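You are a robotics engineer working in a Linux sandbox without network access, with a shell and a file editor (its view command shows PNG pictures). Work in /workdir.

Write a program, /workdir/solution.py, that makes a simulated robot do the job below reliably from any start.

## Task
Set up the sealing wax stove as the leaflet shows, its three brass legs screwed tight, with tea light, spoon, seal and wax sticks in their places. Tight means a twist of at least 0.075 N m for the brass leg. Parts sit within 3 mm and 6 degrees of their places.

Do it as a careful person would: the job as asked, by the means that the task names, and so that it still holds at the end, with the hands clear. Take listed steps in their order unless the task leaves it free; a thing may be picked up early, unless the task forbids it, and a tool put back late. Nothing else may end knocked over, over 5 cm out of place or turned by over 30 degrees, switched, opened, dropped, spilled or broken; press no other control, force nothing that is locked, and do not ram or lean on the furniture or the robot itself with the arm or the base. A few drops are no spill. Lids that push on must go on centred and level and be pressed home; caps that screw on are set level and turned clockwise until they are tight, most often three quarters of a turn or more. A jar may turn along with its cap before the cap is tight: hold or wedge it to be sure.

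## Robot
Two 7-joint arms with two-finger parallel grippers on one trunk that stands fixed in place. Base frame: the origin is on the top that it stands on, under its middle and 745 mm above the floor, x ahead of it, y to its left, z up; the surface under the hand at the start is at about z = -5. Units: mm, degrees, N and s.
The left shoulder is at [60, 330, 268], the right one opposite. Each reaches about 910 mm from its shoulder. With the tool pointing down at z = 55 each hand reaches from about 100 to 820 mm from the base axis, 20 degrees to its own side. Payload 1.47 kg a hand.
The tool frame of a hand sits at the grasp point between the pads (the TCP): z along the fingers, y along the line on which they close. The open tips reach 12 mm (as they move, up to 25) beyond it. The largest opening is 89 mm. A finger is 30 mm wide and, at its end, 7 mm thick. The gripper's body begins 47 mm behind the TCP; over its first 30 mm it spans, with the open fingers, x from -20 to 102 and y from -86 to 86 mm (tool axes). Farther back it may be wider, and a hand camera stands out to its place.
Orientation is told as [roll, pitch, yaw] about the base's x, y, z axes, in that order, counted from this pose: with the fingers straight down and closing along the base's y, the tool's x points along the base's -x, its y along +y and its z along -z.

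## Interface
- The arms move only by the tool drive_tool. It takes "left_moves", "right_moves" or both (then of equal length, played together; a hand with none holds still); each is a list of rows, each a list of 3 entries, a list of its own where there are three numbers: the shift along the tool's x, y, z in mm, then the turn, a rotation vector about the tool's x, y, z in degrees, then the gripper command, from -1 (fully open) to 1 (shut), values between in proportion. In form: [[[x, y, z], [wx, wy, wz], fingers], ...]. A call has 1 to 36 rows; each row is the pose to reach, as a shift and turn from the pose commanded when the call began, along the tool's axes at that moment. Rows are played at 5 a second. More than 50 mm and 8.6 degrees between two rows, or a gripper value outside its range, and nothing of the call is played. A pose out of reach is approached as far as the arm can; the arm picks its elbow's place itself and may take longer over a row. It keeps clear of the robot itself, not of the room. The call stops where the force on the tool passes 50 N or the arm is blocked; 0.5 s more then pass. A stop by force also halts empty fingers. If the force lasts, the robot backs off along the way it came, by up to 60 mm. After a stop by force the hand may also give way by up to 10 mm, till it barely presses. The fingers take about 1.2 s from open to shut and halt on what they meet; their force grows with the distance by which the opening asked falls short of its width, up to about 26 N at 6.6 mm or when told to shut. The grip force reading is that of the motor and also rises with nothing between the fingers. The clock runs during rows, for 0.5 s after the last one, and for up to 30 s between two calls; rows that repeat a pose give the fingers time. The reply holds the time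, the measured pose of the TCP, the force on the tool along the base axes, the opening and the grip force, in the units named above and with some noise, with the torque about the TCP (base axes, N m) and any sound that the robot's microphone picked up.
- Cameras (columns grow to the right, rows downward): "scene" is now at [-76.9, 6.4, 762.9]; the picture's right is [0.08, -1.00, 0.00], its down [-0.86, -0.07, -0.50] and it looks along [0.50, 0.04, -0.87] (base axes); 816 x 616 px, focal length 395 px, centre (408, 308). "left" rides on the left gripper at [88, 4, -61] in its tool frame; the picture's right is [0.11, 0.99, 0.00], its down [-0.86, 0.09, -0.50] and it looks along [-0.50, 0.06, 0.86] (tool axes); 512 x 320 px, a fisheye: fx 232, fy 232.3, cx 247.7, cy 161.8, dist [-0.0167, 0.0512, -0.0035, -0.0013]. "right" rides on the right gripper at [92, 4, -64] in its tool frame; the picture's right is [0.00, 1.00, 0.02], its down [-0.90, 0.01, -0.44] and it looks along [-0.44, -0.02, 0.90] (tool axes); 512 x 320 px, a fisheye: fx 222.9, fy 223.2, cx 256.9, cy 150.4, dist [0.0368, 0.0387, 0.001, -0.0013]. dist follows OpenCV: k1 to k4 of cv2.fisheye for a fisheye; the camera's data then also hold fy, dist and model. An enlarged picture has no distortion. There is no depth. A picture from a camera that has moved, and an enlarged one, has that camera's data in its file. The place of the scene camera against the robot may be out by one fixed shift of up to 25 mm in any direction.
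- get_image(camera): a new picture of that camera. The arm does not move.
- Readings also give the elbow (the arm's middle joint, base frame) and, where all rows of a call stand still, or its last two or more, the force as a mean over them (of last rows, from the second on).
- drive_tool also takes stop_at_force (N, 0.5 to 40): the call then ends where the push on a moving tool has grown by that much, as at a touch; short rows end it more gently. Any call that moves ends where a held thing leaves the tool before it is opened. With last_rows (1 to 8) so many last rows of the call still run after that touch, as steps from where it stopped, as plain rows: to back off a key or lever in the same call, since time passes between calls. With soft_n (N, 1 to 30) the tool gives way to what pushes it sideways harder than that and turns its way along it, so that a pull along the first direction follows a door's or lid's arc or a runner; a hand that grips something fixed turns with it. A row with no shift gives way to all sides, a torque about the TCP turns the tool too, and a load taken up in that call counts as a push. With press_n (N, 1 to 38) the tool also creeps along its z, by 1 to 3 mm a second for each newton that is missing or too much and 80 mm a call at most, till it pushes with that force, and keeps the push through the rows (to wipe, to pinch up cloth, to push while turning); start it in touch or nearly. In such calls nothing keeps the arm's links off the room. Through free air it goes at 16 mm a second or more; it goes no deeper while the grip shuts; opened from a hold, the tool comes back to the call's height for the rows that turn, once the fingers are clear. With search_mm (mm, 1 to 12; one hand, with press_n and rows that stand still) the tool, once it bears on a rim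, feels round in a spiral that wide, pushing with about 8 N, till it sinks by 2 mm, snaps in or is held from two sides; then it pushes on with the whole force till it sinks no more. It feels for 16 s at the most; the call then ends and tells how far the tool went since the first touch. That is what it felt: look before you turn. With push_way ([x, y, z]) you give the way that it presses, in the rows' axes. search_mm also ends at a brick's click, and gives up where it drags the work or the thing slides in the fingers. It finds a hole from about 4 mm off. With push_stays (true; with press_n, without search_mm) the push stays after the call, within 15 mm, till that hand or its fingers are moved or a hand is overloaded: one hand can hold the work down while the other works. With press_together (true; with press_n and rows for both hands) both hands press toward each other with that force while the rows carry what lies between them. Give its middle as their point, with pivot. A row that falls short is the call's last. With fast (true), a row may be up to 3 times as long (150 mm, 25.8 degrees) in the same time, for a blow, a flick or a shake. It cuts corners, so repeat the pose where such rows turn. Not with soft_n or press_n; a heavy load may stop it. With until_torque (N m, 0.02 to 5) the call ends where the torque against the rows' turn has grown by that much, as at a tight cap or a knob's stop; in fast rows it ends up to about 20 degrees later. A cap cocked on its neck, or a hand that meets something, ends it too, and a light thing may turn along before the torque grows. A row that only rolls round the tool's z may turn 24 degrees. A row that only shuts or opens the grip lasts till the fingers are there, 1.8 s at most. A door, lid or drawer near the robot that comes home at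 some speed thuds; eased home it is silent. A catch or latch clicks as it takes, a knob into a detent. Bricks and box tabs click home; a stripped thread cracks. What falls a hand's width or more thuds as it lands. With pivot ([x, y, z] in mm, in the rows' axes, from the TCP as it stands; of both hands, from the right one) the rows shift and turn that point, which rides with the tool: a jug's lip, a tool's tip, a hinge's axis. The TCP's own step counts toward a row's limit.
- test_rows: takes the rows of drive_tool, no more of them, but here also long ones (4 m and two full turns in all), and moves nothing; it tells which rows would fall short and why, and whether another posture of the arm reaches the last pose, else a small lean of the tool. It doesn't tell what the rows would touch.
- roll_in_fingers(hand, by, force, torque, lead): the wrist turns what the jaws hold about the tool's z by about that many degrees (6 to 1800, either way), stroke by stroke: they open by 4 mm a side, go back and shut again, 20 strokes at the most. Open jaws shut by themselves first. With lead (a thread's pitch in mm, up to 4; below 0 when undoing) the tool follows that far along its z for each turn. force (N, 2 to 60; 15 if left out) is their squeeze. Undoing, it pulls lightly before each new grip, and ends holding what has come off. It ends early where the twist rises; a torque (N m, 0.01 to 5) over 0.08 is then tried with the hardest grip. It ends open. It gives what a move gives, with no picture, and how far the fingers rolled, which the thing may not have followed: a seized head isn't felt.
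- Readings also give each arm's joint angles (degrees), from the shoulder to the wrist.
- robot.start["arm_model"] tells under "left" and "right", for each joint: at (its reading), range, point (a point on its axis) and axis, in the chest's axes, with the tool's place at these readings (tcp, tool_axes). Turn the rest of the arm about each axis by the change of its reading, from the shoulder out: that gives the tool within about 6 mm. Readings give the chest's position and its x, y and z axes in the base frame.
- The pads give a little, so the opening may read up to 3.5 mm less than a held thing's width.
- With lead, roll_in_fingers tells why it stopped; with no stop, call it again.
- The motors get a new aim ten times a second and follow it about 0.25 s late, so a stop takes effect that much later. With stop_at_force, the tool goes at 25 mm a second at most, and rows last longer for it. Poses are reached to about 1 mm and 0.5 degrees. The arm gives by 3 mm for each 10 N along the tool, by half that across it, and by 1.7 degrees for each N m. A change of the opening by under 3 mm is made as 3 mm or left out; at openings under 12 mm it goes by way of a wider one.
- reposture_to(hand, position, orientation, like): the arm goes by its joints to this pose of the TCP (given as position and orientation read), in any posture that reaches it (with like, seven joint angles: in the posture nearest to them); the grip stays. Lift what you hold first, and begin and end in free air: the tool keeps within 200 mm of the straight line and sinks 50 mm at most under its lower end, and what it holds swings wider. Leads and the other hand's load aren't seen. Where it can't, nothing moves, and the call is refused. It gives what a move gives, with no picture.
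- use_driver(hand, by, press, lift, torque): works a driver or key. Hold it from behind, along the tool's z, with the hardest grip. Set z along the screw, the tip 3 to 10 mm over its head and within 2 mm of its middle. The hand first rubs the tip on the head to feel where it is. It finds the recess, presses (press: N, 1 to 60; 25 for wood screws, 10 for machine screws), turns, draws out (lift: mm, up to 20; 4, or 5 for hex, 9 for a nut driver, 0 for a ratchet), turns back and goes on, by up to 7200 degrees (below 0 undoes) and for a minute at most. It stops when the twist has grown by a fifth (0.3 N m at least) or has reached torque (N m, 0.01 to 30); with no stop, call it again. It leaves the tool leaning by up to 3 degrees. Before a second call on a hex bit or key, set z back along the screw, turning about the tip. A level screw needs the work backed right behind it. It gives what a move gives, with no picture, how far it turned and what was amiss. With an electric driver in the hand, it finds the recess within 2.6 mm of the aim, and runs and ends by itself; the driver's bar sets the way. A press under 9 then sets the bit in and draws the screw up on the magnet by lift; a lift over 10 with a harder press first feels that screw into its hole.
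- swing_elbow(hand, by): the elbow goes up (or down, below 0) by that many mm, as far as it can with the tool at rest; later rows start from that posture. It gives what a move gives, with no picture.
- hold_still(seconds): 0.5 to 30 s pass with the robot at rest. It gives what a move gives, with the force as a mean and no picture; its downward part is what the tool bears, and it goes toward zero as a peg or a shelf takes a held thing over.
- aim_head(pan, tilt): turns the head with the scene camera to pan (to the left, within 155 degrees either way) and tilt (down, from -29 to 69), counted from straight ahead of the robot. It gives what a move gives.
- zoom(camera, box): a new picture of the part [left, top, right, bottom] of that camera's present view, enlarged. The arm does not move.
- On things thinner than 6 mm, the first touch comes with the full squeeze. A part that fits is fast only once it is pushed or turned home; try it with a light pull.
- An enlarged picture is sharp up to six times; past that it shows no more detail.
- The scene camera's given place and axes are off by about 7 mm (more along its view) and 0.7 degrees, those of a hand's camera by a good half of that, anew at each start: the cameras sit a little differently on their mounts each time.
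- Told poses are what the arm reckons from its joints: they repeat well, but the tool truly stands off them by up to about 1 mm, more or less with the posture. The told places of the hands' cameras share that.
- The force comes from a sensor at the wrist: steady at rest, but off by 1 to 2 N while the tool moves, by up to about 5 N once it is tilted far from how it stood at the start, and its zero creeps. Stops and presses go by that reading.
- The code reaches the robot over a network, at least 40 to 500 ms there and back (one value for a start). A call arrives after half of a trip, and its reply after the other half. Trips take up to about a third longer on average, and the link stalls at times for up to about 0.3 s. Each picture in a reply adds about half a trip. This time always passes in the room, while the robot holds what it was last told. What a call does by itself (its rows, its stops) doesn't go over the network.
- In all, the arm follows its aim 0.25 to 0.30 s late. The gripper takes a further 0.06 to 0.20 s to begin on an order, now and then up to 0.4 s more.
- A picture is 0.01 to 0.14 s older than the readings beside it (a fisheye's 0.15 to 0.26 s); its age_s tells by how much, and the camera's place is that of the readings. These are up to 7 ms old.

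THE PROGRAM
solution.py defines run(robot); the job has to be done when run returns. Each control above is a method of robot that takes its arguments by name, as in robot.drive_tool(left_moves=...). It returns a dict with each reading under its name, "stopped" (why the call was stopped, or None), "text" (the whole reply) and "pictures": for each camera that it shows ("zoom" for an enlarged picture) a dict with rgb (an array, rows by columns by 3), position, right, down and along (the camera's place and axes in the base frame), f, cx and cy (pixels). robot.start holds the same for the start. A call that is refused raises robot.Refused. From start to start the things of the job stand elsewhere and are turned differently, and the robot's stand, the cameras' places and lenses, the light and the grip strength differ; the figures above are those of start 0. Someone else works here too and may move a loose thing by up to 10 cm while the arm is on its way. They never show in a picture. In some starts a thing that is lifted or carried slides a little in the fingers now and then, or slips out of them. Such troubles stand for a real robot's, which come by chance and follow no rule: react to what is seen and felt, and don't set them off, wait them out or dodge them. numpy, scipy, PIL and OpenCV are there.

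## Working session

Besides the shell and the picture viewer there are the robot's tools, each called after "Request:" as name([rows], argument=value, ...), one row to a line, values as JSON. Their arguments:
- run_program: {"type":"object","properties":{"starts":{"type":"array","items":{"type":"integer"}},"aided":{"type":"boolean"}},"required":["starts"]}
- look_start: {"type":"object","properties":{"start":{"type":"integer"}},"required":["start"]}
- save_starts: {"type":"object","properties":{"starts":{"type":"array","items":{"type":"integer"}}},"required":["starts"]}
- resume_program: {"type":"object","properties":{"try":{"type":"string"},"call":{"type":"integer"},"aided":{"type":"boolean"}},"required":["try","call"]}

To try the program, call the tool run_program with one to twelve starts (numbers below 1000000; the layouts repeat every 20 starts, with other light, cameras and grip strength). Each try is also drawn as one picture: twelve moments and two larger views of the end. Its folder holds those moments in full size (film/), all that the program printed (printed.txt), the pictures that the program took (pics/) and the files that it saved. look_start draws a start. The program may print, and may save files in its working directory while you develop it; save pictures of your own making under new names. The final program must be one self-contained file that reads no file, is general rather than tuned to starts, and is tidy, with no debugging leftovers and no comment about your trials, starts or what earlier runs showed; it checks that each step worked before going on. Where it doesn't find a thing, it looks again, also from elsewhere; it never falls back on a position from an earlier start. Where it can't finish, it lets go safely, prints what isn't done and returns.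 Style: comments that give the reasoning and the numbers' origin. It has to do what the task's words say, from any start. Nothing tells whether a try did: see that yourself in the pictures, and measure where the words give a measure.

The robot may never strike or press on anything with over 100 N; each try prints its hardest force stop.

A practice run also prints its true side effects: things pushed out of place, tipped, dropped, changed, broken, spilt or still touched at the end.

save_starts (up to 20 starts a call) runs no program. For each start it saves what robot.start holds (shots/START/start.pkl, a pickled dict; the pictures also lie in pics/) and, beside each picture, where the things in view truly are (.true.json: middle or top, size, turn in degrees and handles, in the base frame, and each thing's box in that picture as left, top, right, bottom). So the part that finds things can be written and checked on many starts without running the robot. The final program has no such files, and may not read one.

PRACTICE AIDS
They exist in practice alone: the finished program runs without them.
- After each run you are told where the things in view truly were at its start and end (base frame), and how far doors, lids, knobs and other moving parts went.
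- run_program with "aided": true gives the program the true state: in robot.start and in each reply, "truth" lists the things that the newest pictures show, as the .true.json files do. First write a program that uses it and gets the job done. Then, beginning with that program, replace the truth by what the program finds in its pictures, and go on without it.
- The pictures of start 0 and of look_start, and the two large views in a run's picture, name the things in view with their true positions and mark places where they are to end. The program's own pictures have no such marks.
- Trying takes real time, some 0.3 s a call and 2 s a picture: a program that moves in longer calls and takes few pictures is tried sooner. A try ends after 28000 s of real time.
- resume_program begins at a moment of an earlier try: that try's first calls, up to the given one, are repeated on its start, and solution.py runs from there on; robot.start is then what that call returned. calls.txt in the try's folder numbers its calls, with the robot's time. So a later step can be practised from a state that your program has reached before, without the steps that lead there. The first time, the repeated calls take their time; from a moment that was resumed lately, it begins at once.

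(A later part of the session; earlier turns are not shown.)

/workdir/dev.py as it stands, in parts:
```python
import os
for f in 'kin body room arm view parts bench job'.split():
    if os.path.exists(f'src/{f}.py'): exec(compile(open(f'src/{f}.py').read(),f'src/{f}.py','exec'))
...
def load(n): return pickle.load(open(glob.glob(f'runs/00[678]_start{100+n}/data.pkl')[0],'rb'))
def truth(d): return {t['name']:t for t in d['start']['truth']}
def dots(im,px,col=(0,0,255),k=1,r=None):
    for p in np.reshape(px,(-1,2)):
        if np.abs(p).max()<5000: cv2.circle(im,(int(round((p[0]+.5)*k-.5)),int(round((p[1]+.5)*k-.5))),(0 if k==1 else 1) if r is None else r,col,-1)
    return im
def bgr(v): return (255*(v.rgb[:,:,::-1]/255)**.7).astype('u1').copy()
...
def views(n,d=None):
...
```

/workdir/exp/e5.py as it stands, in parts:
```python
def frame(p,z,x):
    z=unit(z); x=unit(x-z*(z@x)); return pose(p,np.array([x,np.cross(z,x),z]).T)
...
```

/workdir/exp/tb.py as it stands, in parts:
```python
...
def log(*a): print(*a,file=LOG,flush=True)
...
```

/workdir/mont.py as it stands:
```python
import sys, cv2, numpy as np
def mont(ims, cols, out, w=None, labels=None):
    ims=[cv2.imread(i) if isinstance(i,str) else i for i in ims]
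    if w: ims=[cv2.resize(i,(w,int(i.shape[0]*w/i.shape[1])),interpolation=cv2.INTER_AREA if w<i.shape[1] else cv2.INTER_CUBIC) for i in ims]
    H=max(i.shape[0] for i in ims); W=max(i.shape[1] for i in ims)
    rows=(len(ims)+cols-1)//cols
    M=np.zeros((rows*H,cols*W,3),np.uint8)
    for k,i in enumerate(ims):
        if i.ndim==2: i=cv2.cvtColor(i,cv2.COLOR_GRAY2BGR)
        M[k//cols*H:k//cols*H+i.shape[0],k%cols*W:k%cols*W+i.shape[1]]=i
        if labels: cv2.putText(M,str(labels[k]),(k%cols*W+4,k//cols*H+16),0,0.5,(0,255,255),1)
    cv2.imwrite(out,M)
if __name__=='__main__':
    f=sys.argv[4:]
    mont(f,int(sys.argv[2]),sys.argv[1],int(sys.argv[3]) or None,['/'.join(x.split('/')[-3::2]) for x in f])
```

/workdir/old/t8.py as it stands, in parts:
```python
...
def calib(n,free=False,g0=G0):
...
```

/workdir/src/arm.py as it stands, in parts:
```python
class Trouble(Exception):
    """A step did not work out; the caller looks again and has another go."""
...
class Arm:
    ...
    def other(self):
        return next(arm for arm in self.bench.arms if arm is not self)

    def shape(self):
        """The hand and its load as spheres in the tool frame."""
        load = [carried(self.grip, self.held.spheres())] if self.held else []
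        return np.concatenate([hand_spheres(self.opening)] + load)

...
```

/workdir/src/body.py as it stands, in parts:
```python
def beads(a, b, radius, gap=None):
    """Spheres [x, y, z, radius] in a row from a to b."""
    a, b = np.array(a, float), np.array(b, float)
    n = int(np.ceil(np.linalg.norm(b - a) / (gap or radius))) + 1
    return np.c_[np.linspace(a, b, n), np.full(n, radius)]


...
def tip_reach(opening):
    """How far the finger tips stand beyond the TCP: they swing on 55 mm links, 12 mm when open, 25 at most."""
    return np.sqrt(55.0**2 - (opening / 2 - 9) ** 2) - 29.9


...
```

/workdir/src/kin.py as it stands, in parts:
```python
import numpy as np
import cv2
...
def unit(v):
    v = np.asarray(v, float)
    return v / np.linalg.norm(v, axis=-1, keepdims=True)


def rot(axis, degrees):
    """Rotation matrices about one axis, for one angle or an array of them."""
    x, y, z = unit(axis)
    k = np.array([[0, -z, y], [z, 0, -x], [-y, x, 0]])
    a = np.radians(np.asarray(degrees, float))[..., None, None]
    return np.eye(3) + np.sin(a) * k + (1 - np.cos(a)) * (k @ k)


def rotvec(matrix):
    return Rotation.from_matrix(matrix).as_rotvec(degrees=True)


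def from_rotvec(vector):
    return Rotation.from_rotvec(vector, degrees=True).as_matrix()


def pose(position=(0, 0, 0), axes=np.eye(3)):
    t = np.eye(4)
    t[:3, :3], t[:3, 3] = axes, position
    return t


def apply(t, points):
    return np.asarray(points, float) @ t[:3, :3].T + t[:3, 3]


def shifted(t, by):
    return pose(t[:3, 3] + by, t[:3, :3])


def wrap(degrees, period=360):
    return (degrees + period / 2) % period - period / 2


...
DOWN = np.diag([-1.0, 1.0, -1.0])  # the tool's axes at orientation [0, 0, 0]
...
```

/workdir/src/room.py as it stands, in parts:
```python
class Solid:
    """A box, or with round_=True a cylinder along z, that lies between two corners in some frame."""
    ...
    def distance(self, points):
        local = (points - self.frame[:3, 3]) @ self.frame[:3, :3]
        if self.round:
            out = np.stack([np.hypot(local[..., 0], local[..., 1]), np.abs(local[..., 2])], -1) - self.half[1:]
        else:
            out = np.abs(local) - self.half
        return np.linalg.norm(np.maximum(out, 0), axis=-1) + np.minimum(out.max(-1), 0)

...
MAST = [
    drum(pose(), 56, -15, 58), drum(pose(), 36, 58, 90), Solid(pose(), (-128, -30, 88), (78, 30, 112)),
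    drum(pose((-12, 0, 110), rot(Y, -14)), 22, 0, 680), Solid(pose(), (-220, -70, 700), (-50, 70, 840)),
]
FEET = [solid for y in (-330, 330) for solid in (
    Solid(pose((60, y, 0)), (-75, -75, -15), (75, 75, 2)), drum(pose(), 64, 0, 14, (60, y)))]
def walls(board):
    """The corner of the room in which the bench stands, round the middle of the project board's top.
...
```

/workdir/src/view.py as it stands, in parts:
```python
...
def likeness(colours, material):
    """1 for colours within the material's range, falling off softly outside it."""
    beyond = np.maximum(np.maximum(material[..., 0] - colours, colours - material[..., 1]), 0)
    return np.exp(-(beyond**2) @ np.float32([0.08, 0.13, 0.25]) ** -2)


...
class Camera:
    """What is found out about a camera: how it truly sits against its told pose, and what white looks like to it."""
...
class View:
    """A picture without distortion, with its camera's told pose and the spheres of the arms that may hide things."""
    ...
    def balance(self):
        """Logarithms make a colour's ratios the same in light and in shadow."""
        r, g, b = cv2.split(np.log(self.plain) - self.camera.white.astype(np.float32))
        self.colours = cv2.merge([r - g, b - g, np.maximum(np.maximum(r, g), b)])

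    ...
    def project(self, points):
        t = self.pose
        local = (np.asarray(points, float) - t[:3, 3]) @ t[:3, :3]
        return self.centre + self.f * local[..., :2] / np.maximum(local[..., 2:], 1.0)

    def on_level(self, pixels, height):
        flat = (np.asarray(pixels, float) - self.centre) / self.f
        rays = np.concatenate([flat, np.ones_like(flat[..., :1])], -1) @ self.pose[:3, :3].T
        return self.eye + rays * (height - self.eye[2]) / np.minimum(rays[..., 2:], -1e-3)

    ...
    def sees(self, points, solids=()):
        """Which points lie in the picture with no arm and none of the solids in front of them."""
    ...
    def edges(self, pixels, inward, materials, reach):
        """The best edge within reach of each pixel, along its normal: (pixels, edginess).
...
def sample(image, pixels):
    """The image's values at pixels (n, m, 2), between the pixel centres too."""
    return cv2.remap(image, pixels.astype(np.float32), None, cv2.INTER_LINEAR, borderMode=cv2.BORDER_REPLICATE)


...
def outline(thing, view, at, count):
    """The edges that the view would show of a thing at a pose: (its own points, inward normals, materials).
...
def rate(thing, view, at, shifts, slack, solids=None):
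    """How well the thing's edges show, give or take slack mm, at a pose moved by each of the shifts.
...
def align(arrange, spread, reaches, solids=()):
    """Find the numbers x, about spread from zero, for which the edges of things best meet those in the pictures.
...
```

View /workdir/pics/m.png

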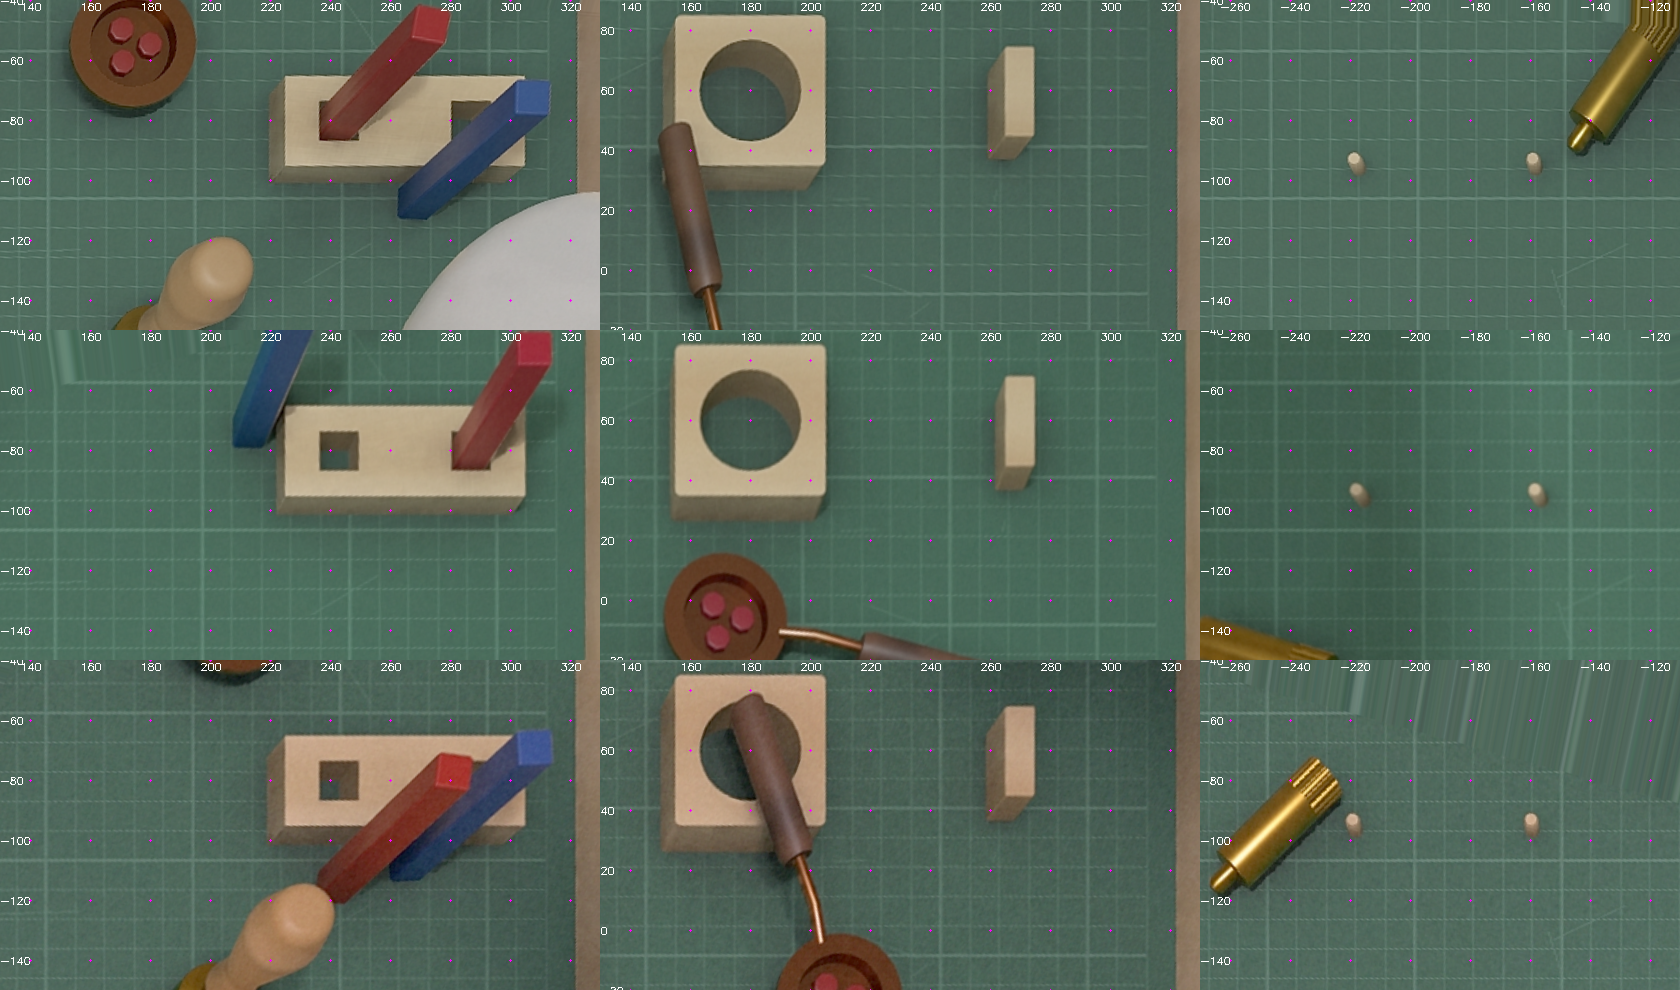

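```bash
cd /workdir
cat > src/parts.py <<'E'


def lathe(*profile, at=(0, 0, 0), axes=np.eye(3)):
    """Points of a convex turned shape, from (radius, height) pairs."""
    return np.concatenate([rot(Z, np.arange(0, 360, 6)) @ [r, 0, z] for r, z in profile]) @ axes.T + at


def block(x, y, bottom, top, corner, at=(0, 0, 0)):
    """Points of a box with half sides x and y and rounded upright edges."""
    arcs = lathe((corner, bottom), (corner, top))
    return arcs + np.sign(arcs) * [x - corner, y - corner, 0] + at


ALONG_X = rot(Y, 90)  # lays a shape's z axis along x
LYING = rot(Y, -90)  # lays a thing down with its x axis up


class Thing:
    """A part of the kit in its own frame: the origin is the middle of its underside, z points up when it is seated.

    All sizes were measured in hand camera pictures of the largest kit; a kit's parts all share one scale.
    """
    pieces, marks = [], []  # (material, points) of its convex pieces, and of figures on its surface
    bulk = []  # (low corner, high corner, round) of the solids that hold it
    balls = None  # spheres that hold it
    heart = (0, 0, 0)  # a point in the first piece, whose colour gives the thing away
    rests = [(np.eye(3), 0)]  # (axes, height of the origin) for each way in which it can lie
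    period = 0  # the turn about z after which it looks the same; 0 if round
    width = 0  # between the fingers
    entry = 0  # how far above its seat it first meets the seat's rim or pins
    detail = 160  # edge points in a fit

    def __init__(self, name, scale):
        self.name, self.scale = name, scale
        self.pieces = [(material, points * scale) for material, points in self.pieces]
        self.marks = [(material, points * scale) for material, points in self.marks]
        self.points = np.concatenate([points for _, points in self.pieces])
        self.middle = (self.points.min(0) + self.points.max(0)) / 2
        self.radius = np.linalg.norm(self.points - self.middle, axis=1).max()
        self.heart, self.width, self.entry = np.multiply(self.heart, scale), self.width * scale, self.entry * scale
        self.pose = None  # where it was last seen
        self.seat = None  # where it belongs
        self.done = False

    @property
    def centre(self):
        return apply(self.pose, self.middle)

    @property
    def upright(self):
        return self.pose[2, 2] > 0.9

    def spheres(self):
        return self.balls * self.scale

    def solids(self):
        return [Solid(self.pose, np.multiply(low, self.scale), np.multiply(high, self.scale), round_)
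                for low, high, round_ in self.bulk]

    def turns(self):
        """The turns about z that leave it alike."""
        return [pose(axes=axes) for axes in rot(Z, np.arange(0, 360, self.period or 15))]

    def clasp(self, point, axes, depth, aside=0.0, pitch=0.0, width=None):
        """(tool pose, width) with the point between the pads, depth mm behind their tips and aside of their middle."""
        width = width or self.width
        at = pose(np.multiply(point, self.scale), axes @ rot(Y, pitch))
        return at @ pose((-aside, 0, depth - tip_reach(width))), width

    def holds(self):
        """(cost, tool pose in its frame, width, fit for seating) for each way to hold it, short of its turns."""
        raise NotImplementedError

    def side_holds(self, heights, length):
        """Holds on a long thing that lies; a pitched hand need not come down quite level to stand it up."""
        for flip, pitch, height, depth in product((0, 180), (-60, -45, -28, -14, 0, 14, 28, 45, 60), heights, (0, 2)):
            # The pads' lowest corner ends 1.5 mm short of the thing's underside.
            beyond = self.width / 2 - 1.5 - depth
            lean = np.radians(pitch)
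            aside = np.clip(-16 * lean / 0.5, -16 + beyond, 16 - beyond)
            depth_in = (beyond - (16 - abs(aside)) * abs(np.sin(lean))) / np.cos(lean)
            cost = abs(height - heights[0]) + 8 * depth + 0.5 * abs(pitch)
            yield cost, *self.clasp((0, 0, height), LYING @ rot(Z, flip), depth_in, aside, pitch), False
        for flip in (90, 270):  # by its ends, where something lies close along its side
            yield 60, *self.clasp((0, 0, length / 2), LYING @ rot(Z, flip), 3.5, width=length * self.scale), False


class Leg(Thing):
    pieces = [("brass", lathe((7.4, 0), (7.4, 44), (6.5, 45))), ("brass", lathe((3, 44), (3, 52), (1.7, 54)))]
    bulk = [((-7.5, -7.5, 0), (7.5, 7.5, 45), True), ((-3, -3, 45), (3, 3, 54), True)]
    balls = beads((0, 0, 6), (0, 0, 47), 8)
    heart, width, entry = (0, 0, 25), 15, 10
    rests = [(LYING, 7.5), (np.eye(3), 0)]

    def holds(self):
        yield 0, *self.clasp((0, 0, 20), DOWN, 0), True  # from above, as it has to be turned about the tool's z
        yield from self.side_holds((28, 20, 36), 54)


class TeaLight(Thing):
    pieces = [("white", lathe((19, 16)))]  # only its top: the cup mirrors whatever it stands on
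    bulk = [((-19, -19, 0), (19, 19, 17), True)]
    balls = np.c_[rot(Z, np.arange(0, 360, 45)) @ [11, 0, 8], np.full(8, 9)]
    heart, width, entry = (0, 0, 16), 38, 8

    def holds(self):
        for aside in (9, -9):  # off centre, so that the fingers pass between the legs
            yield 5 * (aside < 0), *self.clasp((0, 0, 10), DOWN, 0, aside), True
        for pitch in (0, -30, 30):
            yield 20, *self.clasp((0, 0, 8), DOWN, 2, -pitch / 3.5, pitch), False


LEG_PLACES = rot(Z, [180, 60, -60]) @ [36, 0, 0]


class Ring(Thing):
    pieces = [("dark wood", lathe((45, 0.5), (45, 9.5)))]
    marks = [("any", lathe((3.7, 10), at=at)) for at in LEG_PLACES] * 2 + [("any", lathe((17, 10)))]
    bulk = [((-45, -45, 0), (45, 45, 10), True)]
    balls = np.c_[rot(Z, np.arange(0, 360, 15)) @ [39, 0, 5], np.full(24, 7)]
    heart, period, width, entry, detail = (0, 0, 10), 120, 37, 9, 300

    def holds(self):
        yield 0, *self.clasp((0, 0, 2), DOWN, 0), True


class Spoon(Thing):
    pieces = [("copper", np.r_[lathe((21, 11), (21, 13))]), ("copper", lathe((13, 0), (16, 11))),
              ("copper", lathe((2, 20), (2, 46), at=(0, 0, 17), axes=ALONG_X)),
              ("dark wood", lathe((5, 46), (5.7, 47), (5.7, 99), (5, 100), at=(0, 0, 17.4), axes=ALONG_X))]
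    bulk = [((-21, -21, 0), (21, 21, 13), True), ((20, -2, 12), (46, 2, 19), False),
            ((46, -5.7, 11.7), (100, 5.7, 23), False)]
    balls = np.r_[np.c_[rot(Z, np.arange(0, 360, 45)) @ [14, 0, 8], np.full(8, 8)], beads((25, 0, 17), (95, 0, 17), 6)]
    heart, period, width, entry = (0, 0, 12), 360, 11.4, 11
    rests = [(rot(Y, 8), 1.8), (rot(Y, -2), 0)]  # on its handle's end, or with the handle on a block

    def holds(self):
        for flip, x, pitch, depth in product((0, 180), (61, 56, 75, 88), (0, -8, 8, -25, 25), (4, 2.5)):
            cost = abs(x - 61) + abs(pitch) + 10 * (4 - depth)
            yield cost, *self.clasp((x, 0, 17.4), DOWN @ rot(Z, flip), depth, -pitch / 2.5, pitch), x < 70


class Seal(Thing):
    pieces = [("brass", lathe((12.5, 0), (12.5, 9), (6, 12))), ("brass", lathe((6, 11), (6, 22))),
              ("light wood", lathe((8, 22), (6.5, 33))),
              ("light wood", lathe((6.5, 33), (10, 50), (12, 61), (11.8, 64), (9.7, 73), (7, 77), (2, 78)))]
    bulk = [((-12.5, -12.5, 0), (12.5, 12.5, 78), True)]
    balls = beads((0, 0, 10), (0, 0, 66), 13.5)
    heart, width, entry = (0, 0, 6), 24, 6
    rests = [(np.eye(3), 0), (LYING, 12.4)]

    def holds(self):
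        for pitch, depth, aside in product((0, -25, 25, 50), (13, 6), (0, -9, 9)):
            yield 0.5 * abs(pitch) + 13 - depth + abs(aside), *self.clasp((0, 0, 62), DOWN, depth, aside, pitch), True
        yield from self.side_holds((61, 54, 5), 78)


class Stick(Thing):
    bulk = [((-5.5, -5.5, 0), (5.5, 5.5, 80), False)]
    balls = beads((0, 0, 6), (0, 0, 74), 8)
    heart, period, width, entry = (0, 0, 50), 90, 11, 14
    rests = [(np.eye(3), 0), (LYING, 5.5)]

    def __init__(self, colour, scale):
        self.pieces = [(f"{colour} wax", np.r_[block(5.5, 5.5, 0.6, 79.4, 0.9), block(4.9, 4.9, 0, 80, 0.9)])]
        super().__init__(f"{colour} wax stick", scale)

    def holds(self):
        for pitch, depth, aside in product((0, -25, 25, 50), (22, 14, 8), (0, -10, 10)):
            cost = 0.5 * abs(pitch) + 22 - depth + abs(aside)
            yield cost, *self.clasp((0, 0, 80 - depth / 2), DOWN, depth / 2, aside, pitch), True
        yield from self.side_holds((52, 40, 64), 80)


STOVE_PLACE, SEAL_PLACE, STICK_PLACES = np.array([-48, 0, 0]), (78, -28, 0), [(56, 36, 0), (90, 36, 0)]


class Base(Thing):
    """The marble base, counted from the middle of its top; brass rims mark its recesses."""
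    pieces = [("white", block(105, 55, -22, 0, 9))]
    marks = [("brass", lathe((22.25, 0), at=STOVE_PLACE)), ("brass", lathe((15.55, 0), at=SEAL_PLACE))]
    marks += [("brass", block(8.4, 8.4, 0, 0, 1.5, at)) for at in STICK_PLACES]
    marks += [("brass", lathe((2.8, 0), (2.8, 7.5), (1.7, 9.5), at=STOVE_PLACE + at)) for at in LEG_PLACES]
    bulk = [((-105, -55, -22), (105, 55, 0), False), ((35.7, -4.3, 0), (44.3, 4.3, 51), True),
            ((36, -10.3, 51), (44, 10.3, 63.5), False)]
    heart, period, detail = (0, 0, 0), 360, 500


class Board(Thing):
    """The green board that the base is fixed on, with its holders and pegs, in the base's frame."""
    pieces = [("mat", block(330, 160, -22, -22, 1, (0, 20, 0)))]
    bulk = [((-330, -140, -40), (330, 180, -22), False), ((225, -75, -22), (305, -45, -8), False),
            ((155, 55, -22), (205, 105, -8), False), ((265, 65, -22), (275, 95, -8), False)]
    bulk += [((x - 2.5, -72.5, -22), (x + 2.5, -67.5, -13), True) for x in (-280, -220, -160)]
    bulk += [((-2000, -2000, -200), (2000, 2000, -34), False)]  # the bench top under it


def alike(thing, a, b):
    """The pose that looks like a and lies nearest to b."""
    spin = a[:3, :3].T @ b[:3, :3]
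    angle = np.degrees(np.arctan2(spin[1, 0] - spin[0, 1], spin[0, 0] + spin[1, 1]))
    return a @ pose(axes=rot(Z, np.round(angle / thing.period) * thing.period if thing.period else angle))


def apart(thing, a, b):
    """(mm, degrees) between two poses of a thing."""
    a = alike(thing, a, b)
    return np.linalg.norm(apply(a - b, thing.middle)), np.linalg.norm(rotvec(a[:3, :3].T @ b[:3, :3]))


def levels(points, solids):
    """The height of the highest of these level solids at each point."""
    height = np.full(len(points), -99.0)
    for solid in solids:
        over = solid.distance(np.c_[points[:, :2], np.full(len(points), solid.frame[2, 3])]) < 0
        height = np.maximum(height, np.where(over, solid.frame[2, 3] + solid.half[2], -99))
    return height


def search(thing, view, floors, solids, count=3):
    """The likeliest poses of a thing that rests on one of the floors, as (rating, pose), the best first.

    Wherever the colour of its heart shows, its outline is tried in every way that it can lie; the best are fitted.
    """
    ground = floors[0].frame[2, 3] + floors[0].half[2]
    scale = view.scale(view.on_level(np.array(view.rgb.shape[1::-1]) / 2, ground))
    span = min(np.ptp(thing.pieces[0][1][:, 0]), 60)
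    share = cv2.blur(likeness(view.colours, MATERIALS[thing.pieces[0][0]]), (int(0.8 * span * scale) + 1,) * 2)
    step = max(int(2.5 * scale), 1)
    seeds = np.argwhere(share[::step, ::step] > (0.15 if isinstance(thing, Seal) else 0.4))[:, ::-1] * step
    tried = []
    for axes, height in thing.rests:
        rest = pose(Z * height * thing.scale, axes)
        heart = apply(rest, thing.heart)
        places = view.on_level(seeds, ground + heart[2])
        places = view.on_level(seeds, levels(places, floors)[:, None] + heart[2])
        if len(places):
            places = places[view.sees(places, solids)]
        period = thing.period if axes[2, 2] > 0.5 else 360
        cells = (places[:, :2] // 50) @ [1, 1000]
        for cell in np.unique(cells):
            group = places[cells == cell]
            for yaw in np.arange(0, period or 1, 6 if thing.radius > 42 else 10):
                at = pose(group.mean(0), rot(Z, yaw)) @ shifted(rest, -heart)
                ratings = rate(thing, view, at, group - group.mean(0), 2.2)
                tried += [(ratings[i], shifted(at, group[i] - group.mean(0))) for i in np.argsort(-ratings)[:2]]
    fitted = []
    for _, at in distinct(thing, tried, 2 * count + 2, 20):
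        at = fit(thing, [view], at, (10, 10, 0.3, 0.7, 0.7, 15), solids)
        fitted.append((rate(thing, view, at, [0, 0, 0], 1.0, solids)[0], at))
    return distinct(thing, fitted, count, 181)


def distinct(thing, rated, count, degrees):
    """The best few of the (rating, pose) that differ from each other."""
    kept = []
    for rating, at in sorted(rated, key=lambda pair: -pair[0])[:400]:
        if len(kept) < count and not any(np.less(apart(thing, at, b), (10, degrees)).all() for _, b in kept):
            kept.append((rating, at))
    return kept


def triangulate(thing, views, at, solids):
    """(rating, pose) from several views, given a pose that fits the first but for its height and lean."""
    middle = apply(at, thing.middle)
    shifts = np.outer(np.arange(-16, 24, 2.0), unit(views[0].eye - middle))
    tried = []
    for lean in product((0, -9, 9), (0, -9, 9), [0]):
        leaning = pose(middle, from_rotvec(lean)) @ shifted(at, -middle)
        ratings = sum(rate(thing, view, leaning, shifts, 2.0) for view in views)
        tried.append((ratings.max(), shifted(leaning, shifts[ratings.argmax()])))
    at = fit(thing, views, max(tried, key=lambda pair: pair[0])[1], (8, 8, 8, 8, 8, 15), solids, (4, 3, 2, 1.2, 0.8))
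    return min(rate(thing, view, at, [0, 0, 0], 0.8, solids)[0] for view in views), at
E
sed -i 's/^import numpy as np/from itertools import product\n\nimport numpy as np/' src/kin.py
cat >> dev.py <<'E'
def kit(s): return {'brass leg':Leg('leg',s),'tea light':TeaLight('tea',s),'wooden stove ring':Ring('ring',s),'melting spoon':Spoon('spoon',s),'seal stamp':Seal('seal',s),'red wax stick':Stick('red',s),'blue wax stick':Stick('blue',s)}
def fixed(c):
    b=Base('base',c['s']); b.pose=c['F']; o=Board('board',c['s']); o.pose=c['F']
    return b,o,[o.solids()[0],o.solids()[-1],b.solids()[0]],MAST+FEET+walls(c['F']@pose([0,20*c['s'],-22*c['s']]))+b.solids()+o.solids()
def draw(t,v,at,solids=(),w=300):
    p,_,_=outline(t,v,at,110); p=apply(at,p); ok=v.sees(p,solids); px=v.project(p)
    c=(px.min(0)+px.max(0))/2; h=np.ptp(px,axis=0).max()*.65; k=w/2/h
    im=cv2.warpAffine(bgr(v),np.array([[k,0,w/2-k*c[0]],[0,k,w/2-k*c[1]]]),(w,w),flags=cv2.INTER_CUBIC)
    q=(px-c)*k+w/2; dots(im,q[ok],(255,255,0),r=1); dots(im,q[~ok],(255,0,255),r=1); return im
def mid(t): return Z*8*t.scale if isinstance(t,TeaLight) else t.middle
E
cat > v2.py <<'E'
from dev import *
from multiprocessing import Pool
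def one(n):
    cv2.setNumThreads(1); t0=time.time()
    d,c,V=views(n); b,o,floors,solids=fixed(c); out=[]
    for v in V:
        for t in v.truth:
            if min(np.linalg.norm(np.subtract(t['centre'],u['centre'])) for u in d['start']['truth']+[dict(centre=[0,0,999],name=t['name'])] if u['name']==t['name'])>4: out=[f'MOVED {t["name"]}']
    for name,t in kit(c['s']).items():
        R=distinct(t,sum((search(t,v,floors,solids,3 if name[0:2]=='br' else 1) for v in V if v.tag=='tile'),[]),4 if name[:2]=='br' else 2,181)
        T=[u['centre'] for u in d['start']['truth'] if u['name']==name] or [[0,0,999]]
        out.append(name[:3]+' '+' '.join('%d%s'%(r*100,'' if e<3 else '(%d)'%e if e<15 else 'X') for r,at in R for e in [np.linalg.norm(apply(at,mid(t))-T,axis=1).min()]))
    return f'{n} %.0fs '%(time.time()-t0)+' | '.join(out)
if __name__=='__main__':
    for l in Pool(2).imap(one,[int(a) for a in sys.argv[1:]] or range(20)): print(l)
E
export OMP_NUM_THREADS=1 OPENBLAS_NUM_THREADS=1; time python v2.py
```

```text
0 13s bra 84 84(8) 83 65X | tea 71 45X | woo 44 16X | mel 79 46X | sea 80 28X | red 87 27X | blu 80 37X
1 7s bra 85 81 68(8) 51X | tea 82 35X | woo 52 12X | mel 76 14X | sea 79 30X | red 80 77(13) | blu 80 11X
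2 22s bra 86 84 84 57X | tea 77 38X | woo 50 13X | mel 69 | sea 66 30X | red 68 16X | blu 82 40X
3 7s bra 85 85 81 48X | tea 80 40X | woo 49 13X | mel 71 | sea 81 26X | red 80(7) | blu 80 22X
4 12s bra 85X 81X 79X 57X | tea 59X 41X | woo 27X 13X | mel 63X | sea 80X 23X | red 70X | blu 78X 30X
5 8s bra 88 88 83 48X | tea 80 32X | woo 29(5) 18X | mel 75 70X | sea 76 45X | red 85 23X | blu 78 45X
6 12s bra 87 86 83 50X | tea 80 31X | woo 54 14X | mel 82X 72 | sea 84 29X | red 86 | blu 68X 65
7 9s bra 85 85 82 66X | tea 80 37X | woo 54 13X | mel 73 | sea 74 40X | red 71 | blu 78 16X
8 8s bra 86 85 83 59X | tea 70 43X | woo 30(7) 17X | mel 59(5) 37X | sea 72 29X | red 75 26X | blu 81 20X
9 12s bra 83 80 78 44(14) | tea 81 37X | woo 50 13X | mel 64(5) | sea 67 31X | red 84 | blu 81 19X
10 10s bra 88 87 84 58X | tea 80 33X | woo 50 12X | mel 62(6) | sea 70 30X | red 82 20X | blu 81 37X
11 11s bra 85(13) 80(13) 74(12) 67X | tea 80(13) 32X | woo 54(13) 12X | mel 64(11) | sea 78(13) 20X | red 79(13) 18X | blu 73X 36X
12 7s bra 86 85 40X 39X | tea 66 37X | woo 54 12X | mel 73 | sea 78 23X | red 78 17X | blu 78 22X
13 12s bra 85 81 77 64(9) | tea 80 34X | woo 22(12) 12X | mel 77 48X | sea 78 35X | red 85 20X | blu 82 13X
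14 12s bra 86(10) 85(9) 84(9) 56X | tea 80(9) 31X | woo 51(9) 13X | mel 72(10) | sea 73(10) 36X | red 89(10) 20X | blu 81(10) 33X
15 8s bra 86 85 84 56(10) | tea 80 49X | woo 51 16X | mel 74 | sea 70 19X | red 89 17X | blu 78 8X
16 13s bra 85(4) 81 51X 48(12) | tea 81 59X | woo 51 13X | mel 73 | sea 26X 24X | red 86 | blu 84 31X
17 9s bra 83 80 70 58X | tea 80 62X | woo 49 14X | mel 74 | sea 71 38X | red 69 | blu 72 15X
18 12s bra 81X 80X 78X 50X | tea 81X 51X | woo 54X 13X | mel 71X | sea 72X 35X | red 85X | blu 73X 39X
19 12s bra 81 80 75 47X | tea 80 33X | woo 49 19X | mel 66 | sea 80 27X | red 77 22X | blu 79 22X
real	1m50.118s
user	3m27.970s
sys	0m6.680s
```

```bash
cd /workdir && cat > src/calib.py <<'E'


def sized(frame, scale):
    return frame @ np.diag([scale, scale, scale, 1])


USUAL_SCALE = 0.96
USUAL_TOP = 28.0  # the bench lies at about z = -5, the board is 12 mm thick and the base 22


def rough_base(view):
    """The base's frame, to a few centimetres, from the outline of the green board in a scene picture."""
    green = (likeness(view.colours, MATERIALS["mat"]) > 0.7).astype(np.uint8)
    pixels = np.argwhere(cv2.morphologyEx(green, cv2.MORPH_OPEN, np.ones((5, 5))))[:, ::-1]
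    points = view.on_level(pixels, USUAL_TOP - 22)[:, :2]
    if len(points) < 2000:
        raise Trouble("the green board is not in view")
    points = points[np.linalg.norm(points - np.median(points, 0), axis=1) < 480]
    (x, y), (a, b), angle = cv2.minAreaRect(points.astype(np.float32))
    yaw = wrap(angle + 90 * (a > b), 180) - 90  # its length runs to the robot's right
    return pose((x, y, USUAL_TOP), rot(Z, yaw)) @ pose((0, -20, 0))


def spot_base(view, guess):
    """The base's frame as one view shows it, within 7 cm of a guess; its marble also sets that camera's white."""
    base = Base("base", USUAL_SCALE)
    shifts = np.array(list(product(range(-72, 73, 4), range(-72, 73, 4), [0])))
    tried = []
    for yaw in range(-8, 9, 2):
        at = guess @ pose(axes=rot(Z, yaw))
        ratings = rate(base, view, at, shifts, 6) + rate(base, view, at, shifts, 3)
        tried.append((ratings.max(), shifted(at, shifts[ratings.argmax()])))
    at = fit(base, [view], max(tried, key=lambda pair: pair[0])[1], (20, 20, 0.01, 0.01, 0.01, 5), reaches=(10, 8))
    marble = apply(at, list(product((-92, -70, -10, 10, 25), (-42, -30, 30, 42), [0])))
    colours = np.log(sample(view.plain, view.project(marble)[None])[0])
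    view.camera.white = np.median(colours - colours[:, 1:2], 0) + np.percentile(colours[:, 1], 80)
    view.balance()
    return at


def calibrate(hand_views, scene_views, guess, top=None):
    """Fit the base's frame and scale together with the mounts of the cameras; gives (frame, scale).

    A hand camera's mount shows in views with the hand turned different ways. Only its place along the fingers does
    not: that needs top, the height of the base as the fingers felt it.
    """
    base, board = Base("base", 1), Board("board", 1)
    views = hand_views + scene_views
    cameras = list({view.camera: None for view in views})
    spotted = [spot_base(view, guess) for view in views]
    start = pose(np.median([at[:3, 3] for at in spotted[:len(hand_views)]], 0), spotted[0][:3, :3])
    start[2, 3] = start[2, 3] if top is None else top
    scene = scene_views[-1]
    scene_shift = scene.camera.mount[:3, 3] + (start - spotted[-1])[:3, 3] @ scene.told[:3, :3]

    def frame_and_scale(x):
        return shifted(start @ pose(axes=rot(Z, x[3])), x[:3]), USUAL_SCALE + x[4] / 100

    def arrange(x):
        at = sized(*frame_and_scale(x))
        mounts, strays = np.split(x[5:], [6 * len(cameras)])
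        for camera, mount in zip(cameras, mounts.reshape(-1, 6)):
            camera.mount = pose(mount[:3] + scene_shift * (camera is scene.camera), from_rotvec(mount[3:]))
        return ([(base, view, shifted(at, stray)) for view, stray in zip(hand_views, strays.reshape(-1, 3))]
                + [(thing, view, at) for view in scene_views for thing in (base, board)])

    # The spreads are the errors that the robot's description gives, the arm's own stray in each posture last.
    spread = ([20, 20, 6 if top is None else 0.01, 3, 4] + [3, 3, 3, 0.3, 0.3, 0.3] * (len(cameras) - 1)
              + [15, 15, 15, 0.6, 0.6, 0.6] + [0.4] * 3 * len(hand_views))
    x = align(arrange, spread, (14, 10, 7, 5, 3, 2, 1.5, 1.5))
    if min(rate(thing, view, at, [0, 0, 0], 1.0, [])[0] for thing, view, at in arrange(x) if thing is base) < 0.35:
        raise Trouble("the base does not show clearly")
    return frame_and_scale(x)
E
sed -i 's/parts bench job/parts calib bench job/' dev.py
cat > v3.py <<'E'
from dev import *
from multiprocessing import Pool
def one(n):
    cv2.setNumThreads(1); t0=time.time()
    d,c,V=views(n); T=truth(d); b=T['marble stove base']; s0=T['green project board']['size'][0]/660
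    for v in V: v.camera.mount=np.eye(4); v.camera.white=np.full(3,np.log(170)); v.balance()
    def err(F): return np.r_[F[:2,3]-b['centre'][:2],np.degrees(np.arctan2(F[1,0],F[0,0]))-b['yaw']].round(1)
    g=rough_base(View(d['start']['pictures']['scene'],V[0].camera))
    g2=rough_base(View(pickle.load(open(f'shots/{n}/start.pkl','rb'))['pictures']['scene'],V[0].camera))
    H=[v for v in V if v.tag=='base' and v.cam!='scene']
    try: F,s=calibrate(H,[V[0],V[7]],g,c['F'][2,3])
    except Trouble as e: return f'{n} {e} {err(g)}',c
    R=[int(100*rate(Base('',s),v,F,[0,0,0],1,[])[0]) for v in H+[V[0],V[7]]]
    cams={v.cam:v.camera for v in V}
    return f'{n} {err(g)} {err(g2)} {err(F)} ds {100*(s-s0):.2f} {R} {V[0].camera.mount[:3,3].round()} {time.time()-t0:.0f}s',dict(F=F,s=s,M={k:m.mount for k,m in cams.items()},W={k:m.white for k,m in cams.items()})
if __name__=='__main__':
    C={}
    for n,(l,c) in enumerate(Pool(2).imap(one,range(20))): print(l); C[n]=c
    pickle.dump(C,open('calib.pkl','wb'))
E
sed -i '1i import os; os.environ["OMP_NUM_THREADS"]=os.environ["OPENBLAS_NUM_THREADS"]="1"' dev.py; time python v3.py
```

```text
0 [-3.5  6.9  0.1] [ 3.2 18.4 -0.2] [ 0.5 -0.2  0.1] ds 0.04 [66, 78, 79, 63, 80, 74, 54, 79] [15.  5. -2.] 5s
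1 [ 20.4 -28.9  -0.4] [21.3  9.2 -0.6] [ 0.3 -0.3 -0.2] ds 0.38 [49, 60, 60, 46, 63, 53, 50, 73] [-18.  16.   9.] 5s
2 [-7.5 -2.9 -0.5] [8.4 2.8 0. ] [ 0.3  0.4 -0. ] ds 0.27 [66, 83, 78, 64, 81, 75, 52, 78] [-4.  3. 15.] 4s
3 [21.5 -2.7  0.6] [ 7.6 24.4  0.7] [0.1 0.9 0.2] ds 0.31 [63, 77, 71, 67, 79, 73, 52, 76] [-5. 26.  4.] 5s
4 [11.3 -4.9 -0.4] [-4.4 12.7  0.5] [ 1.4 -0.2 -0.1] ds 0.03 [54, 65, 54, 55, 74, 63, 50, 76] [ 4. 14. -5.] 4s
5 [-2.2 17.   0.3] [  7.1 -15.    0.2] [-1.   0.3 -0.1] ds 0.43 [60, 74, 75, 62, 76, 70, 50, 76] [11.  6.  6.] 5s
6 [16.1 -2.5 -0.8] [10.   0.5 -0.7] [ 0.   0.5 -0.8] ds -0.45 [68, 77, 77, 66, 80, 73, 55, 77] [ -7.  25. -11.] 5s
7 [-0.4 14.7  0.2] [15.2  9.9 -0.3] [ 0.6 -0.   0. ] ds -0.10 [55, 70, 62, 58, 74, 62, 53, 76] [12.  9.  2.] 5s
8 [-8.2 -9.5 -0.2] [  7.  -21.2  -0.5] [-0.1  0.4  0.3] ds -0.01 [62, 73, 70, 61, 78, 73, 49, 75] [-9. -1. 21.] 4s
9 [ 0.3 10.4  1.1] [ 23.9 -16.6   0.9] [-0.  -0.1  0.5] ds 0.28 [66, 75, 77, 68, 83, 80, 54, 77] [20.  1. -6.] 5s
10 [ 35.5 -16.9  -0.5] [-9.4 13.6  0.6] [-0.5 -0.2  0.1] ds -0.10 [64, 79, 76, 66, 81, 74, 48, 77] [-22.  20.  -9.] 5s
11 [14.1 -4.2 -1.1] [-12.2  12.   -0.9] [-0.8 -0.1 -0.4] ds 0.42 [48, 61, 59, 51, 69, 61, 52, 74] [-4. 11. -1.] 4s
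12 [  1.2 -16.1   0.4] [-18.3   1.2   0.2] [-0.7 -0.6  0. ] ds 0.51 [49, 58, 60, 59, 70, 68, 49, 75] [-16.  15.  -4.] 5s
13 [14.6 -4.6  0.5] [15.8 -5.7  0.6] [-0.5  0.2  0.5] ds 0.63 [62, 67, 67, 65, 75, 72, 53, 74] [-11.  17.   4.] 4s
14 [-12.7  -4.3   0.3] [30.   1.3  1.7] [ 0.6 -0.   0.3] ds -0.07 [65, 77, 76, 54, 75, 70, 49, 75] [ 2. -5.  2.] 4s
15 [ -7.1 -11.2   0.1] [-3.7 -9.3  0. ] [ 0.5  0.1 -0.2] ds 0.23 [65, 77, 75, 66, 83, 74, 49, 76] [-11.  -2.   1.] 4s
16 [ 9.  78.3 -0.6] [ 8.3 13.5 -0. ] [ 0.6 -0.3 -0. ] ds 0.40 [58, 65, 66, 48, 67, 59, 54, 78] [13. -2.  2.] 5s
17 [17.   3.4 -0.7] [ -4.1 -18.   -0.7] [ 0.1 -0.2 -0.1] ds 0.12 [53, 65, 68, 55, 72, 65, 51, 77] [ 11.  17. -16.] 5s
18 [  5.6 -20.8   0.8] [ 18.7 -10.2   0.3] [-0.1  0.4  0.2] ds 0.67 [55, 61, 66, 68, 81, 77, 53, 75] [-20.  11.  10.] 5s
19 [ 5.5  1.8 -0.9] [-10.4 -14.   -0.4] [ 1.   0.8 -0.2] ds 0.42 [63, 70, 70, 59, 79, 68, 52, 77] [-3.  4.  7.] 5s
real	0m47.939s
user	1m30.937s
sys	0m2.718s
```

```bash
cd /workdir && sed -i 's/range(-72, 73, 4), range(-72, 73, 4)/range(-60, 61, 4), range(-120, 121, 4)/; s/within 7 cm of a guess/near a guess/' src/calib.py && cat > v4.py <<'E'
from dev import *
from multiprocessing import Pool
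def one(n):
    cv2.setNumThreads(1); t0=time.time()
    d,c,V=views(n); b,o,floors,solids=fixed(c); K=kit(c['s']); out=[]; ims=[]
    for S in (d['start'],pickle.load(open(f'shots/{n}/start.pkl','rb'))):
        v=View(S['pictures']['scene'],Camera('scene',None)); out.append('%d'%np.linalg.norm((spot_base(v,rough_base(v))-c['F'])[:2,3]))
    H=[v for v in V if v.tag in K]; i=0
    while i<len(H)-1:
        v,w=H[i:i+2]; aim=[u.on_level([256,256],20) for u in (v,w)]
        if v.tag!=w.tag or np.linalg.norm(aim[0]-aim[1])>(25 if v.tag[:2]=='br' else 90): i+=1; continue
        i+=2; t=K[v.tag]; T=np.array([u['centre'] for u in d['start']['truth'] if u['name']==v.tag])
        R=[triangulate(t,[v,w],at,solids) for _,at in search(t,v,floors,solids,2)]
        if not R: out.append(v.tag[:3]+' none'); continue
        r,at=max(R,key=lambda p:p[0]); e=apply(at,mid(t))-T; e=e[np.linalg.norm(e,axis=1).argmin()]
        out.append('%s %d %.1f/%.1f'%(v.tag[:3],r*100,np.hypot(*e[:2]),e[2])); ims.append((np.linalg.norm(e),r,f'{n} {v.tag[:3]}',[draw(t,u,at,solids) for u in (v,w)]))
    return f'{n} %.0fs '%(time.time()-t0)+' | '.join(out),ims
if __name__=='__main__':
    A=[]
    for l,ims in Pool(2).imap(one,[int(a) for a in sys.argv[1:]] or range(20)): print(l); A+=ims
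    pickle.dump(A,open('pics/fits.pkl','wb'))
E
time python v4.py
```

```text
0 7s 5 | 13 | tea 75 0.7/-0.6 | woo 45 0.6/-0.3 | bra 86 0.6/-0.6 | bra 86 1.2/-0.3 | red 68 0.4/-0.9 | blu 68 0.4/-0.8 | mel 60 0.4/0.3 | sea 50 0.7/0.9 | bra 84 0.1/-1.5
1 6s 34 | 23 | tea 79 1.1/-0.9 | woo 41 0.7/-0.7 | sea 59 0.1/0.6 | bra 68 0.4/-2.7 | bra 81 0.2/-0.8 | red 50 0.6/-2.1 | blu 78 0.2/-2.1 | mel 69 0.7/-1.1
2 7s 7 | 9 | woo 51 0.7/0.4 | bra 67 1.3/-2.2 | bra 76 0.7/0.4 | bra 83 0.1/0.1 | red 68 0.8/-0.6 | blu 75 0.6/-0.7 | tea 81 0.5/-0.6 | mel 72 0.7/-0.3 | sea 53 0.5/1.6
3 6s 24 | 24 | woo 46 0.4/0.1 | bra 81 0.7/-0.9 | bra 86 0.7/-1.6 | red 73 1.0/0.0 | blu 73 0.8/-0.2 | tea 82 0.9/-0.4 | mel 61 0.1/1.1 | sea 76 1.0/1.7
4 7s 11 | 14 | woo 30 0.6/0.0 | bra 83 0.7/-0.4 | bra 83 0.2/-0.7 | red 69 1.5/-0.9 | blu 58 1.3/-0.9 | tea 65 2.1/-0.2 | mel 72 1.1/-0.0 | sea 71 2.0/1.3 | bra 83 1.7/-1.1
5 6s 16 | 17 | tea 80 0.9/-0.1 | woo 32 1.0/0.1 | sea 62 0.9/1.1 | bra 84 1.0/0.1 | bra 84 0.6/-0.7 | red 69 1.7/-1.3 | blu 70 1.0/-0.8 | mel 58 1.1/1.5
6 6s 19 | 12 | woo 51 0.4/0.1 | bra 84 0.7/0.3 | red 73 0.5/-1.5 | blu 68 0.7/-1.4 | tea 81 0.6/-0.0 | mel 53 0.3/0.4 | sea 66 0.4/0.6 | bra 84 0.7/-0.7
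7 6s 14 | 20 | woo 51 0.6/0.1 | bra 82 0.4/-0.6 | bra 67 0.8/-5.4 | red 37 1.2/0.3 | blu 51 0.4/-0.3 | tea 77 0.6/-0.2 | mel 71 0.3/0.7 | sea 56 0.3/1.2 | bra 83 0.6/-0.5
8 6s 11 | 23 | tea 75 0.2/-0.0 | woo 37 0.7/-0.3 | bra 87 0.1/-0.4 | red 66 0.5/-1.1 | blu 62 0.3/-1.4 | mel 76 1.0/-0.4 | sea 45 0.8/-0.5 | bra 79 0.6/-0.6
9 6s 14 | 29 | tea 72 0.2/-0.5 | woo 47 0.4/-0.5 | bra 82 0.6/1.0 | bra 82 0.5/0.1 | bra 81 0.1/0.7 | red 66 0.6/-0.3 | blu 59 0.5/-0.0 | mel 64 0.4/1.1
10 5s 42 | 14 | tea 81 0.6/-0.5 | woo 43 0.1/-0.5 | bra 87 0.8/-0.5 | bra 85 0.6/0.1 | bra 83 0.1/0.3 | red 69 0.5/-0.4 | blu 51 0.8/-0.6 | mel none | sea 69 0.4/1.9
11 6s 18 | 15 | tea 78 0.6/-0.4 | woo 47 0.5/-0.3 | bra 76 1.2/-0.9 | bra 83 1.1/-0.5 | bra 84 1.0/-1.1 | red 62 0.3/-1.0 | blu 62 0.5/-0.4 | mel 74 0.9/0.1 | sea 68 0.4/1.7
12 6s 15 | 14 | tea 73 1.3/-0.2 | woo 52 0.7/-0.8 | mel 67 0.6/-0.3 | sea 56 0.4/0.8 | bra 83 0.8/-0.4 | bra 83 0.4/-0.1 | red 79 0.9/-1.5 | blu 77 0.7/-2.3 | bra 83 0.6/-0.1
13 7s 20 | 19 | tea 77 0.9/-0.7 | woo 39 0.3/-0.8 | bra 79 0.1/-0.7 | bra 78 0.6/-1.6 | red 50 0.9/-0.8 | blu 65 0.4/-0.6 | mel 54 0.2/-0.2 | sea 56 0.1/1.4 | bra 85 0.6/-0.9
14 6s 10 | 34 | tea 79 0.8/0.4 | woo 50 0.5/-0.6 | sea 63 0.9/1.0 | bra 80 0.9/0.7 | bra 85 0.6/0.3 | bra 79 0.9/-0.1 | red 63 0.5/-0.5 | blu 70 0.5/-0.5 | mel 66 0.3/-0.4
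15 6s 11 | 9 | tea 82 0.8/-0.1 | woo 45 0.7/0.3 | sea 70 0.6/1.1 | bra 80 0.7/-0.5 | bra 79 0.6/-0.6 | bra 81 1.3/0.3 | red 60 0.7/-0.7 | blu 62 1.1/-1.0 | mel 61 0.8/1.3
16 6s 10 | 22 | tea 81 0.5/0.3 | woo 44 0.6/0.4 | bra 78 0.2/-0.0 | red 57 0.6/-0.6 | blu 59 0.7/-0.5 | mel 71 0.5/0.7 | sea 48 0.7/1.8 | bra 79 0.7/-1.2
17 5s 18 | 17 | tea 81 0.5/0.6 | woo 45 0.6/-0.8 | sea 58 0.5/1.3 | bra 78 0.2/-0.3 | bra 72 0.5/-0.5 | red 68 0.8/-0.7 | blu 68 0.4/-0.4 | mel 70 0.1/-0.2 | bra 78 0.2/-0.6
18 7s 23 | 21 | tea 80 1.2/-0.3 | woo 48 0.4/-0.3 | sea 65 1.0/1.0 | bra 85 0.3/0.1 | bra 68 0.9/-1.6 | bra 81 0.7/0.6 | red 79 0.9/0.2 | blu 65 1.8/1.6 | mel 78 0.6/0.4
19 5s 5 | 19 | tea 77 0.3/-0.8 | woo 48 0.1/-1.0 | bra 59 1.0/-0.7 | bra 73 1.3/-1.1 | bra 85 0.8/-1.0 | red 60 0.9/-1.4 | blu 60 0.6/-1.7 | mel 44 1.8/-0.3 | sea 65 1.3/1.1
real	1m2.553s
user	2m0.465s
sys	0m2.295s
```

```bash
cd /workdir && cat > v5.py <<'E'
from dev import *
A=pickle.load(open('pics/fits.pkl','rb')); S=[]
for k in sys.argv[1:]: S.append(max((a for a in A if a[2]==k),key=lambda a:a[0]))
mont(sum((a[3] for a in S),[]),6,'pics/m.png',None,[a[2] for a in S for _ in 'ab'])
E
python v5.py "7 bra" "1 bra" "2 bra" "7 red" "12 blu" "4 woo" "13 woo" "19 mel" "13 mel" "16 sea" "8 sea" "3 sea"
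```

```text
(no output)
```

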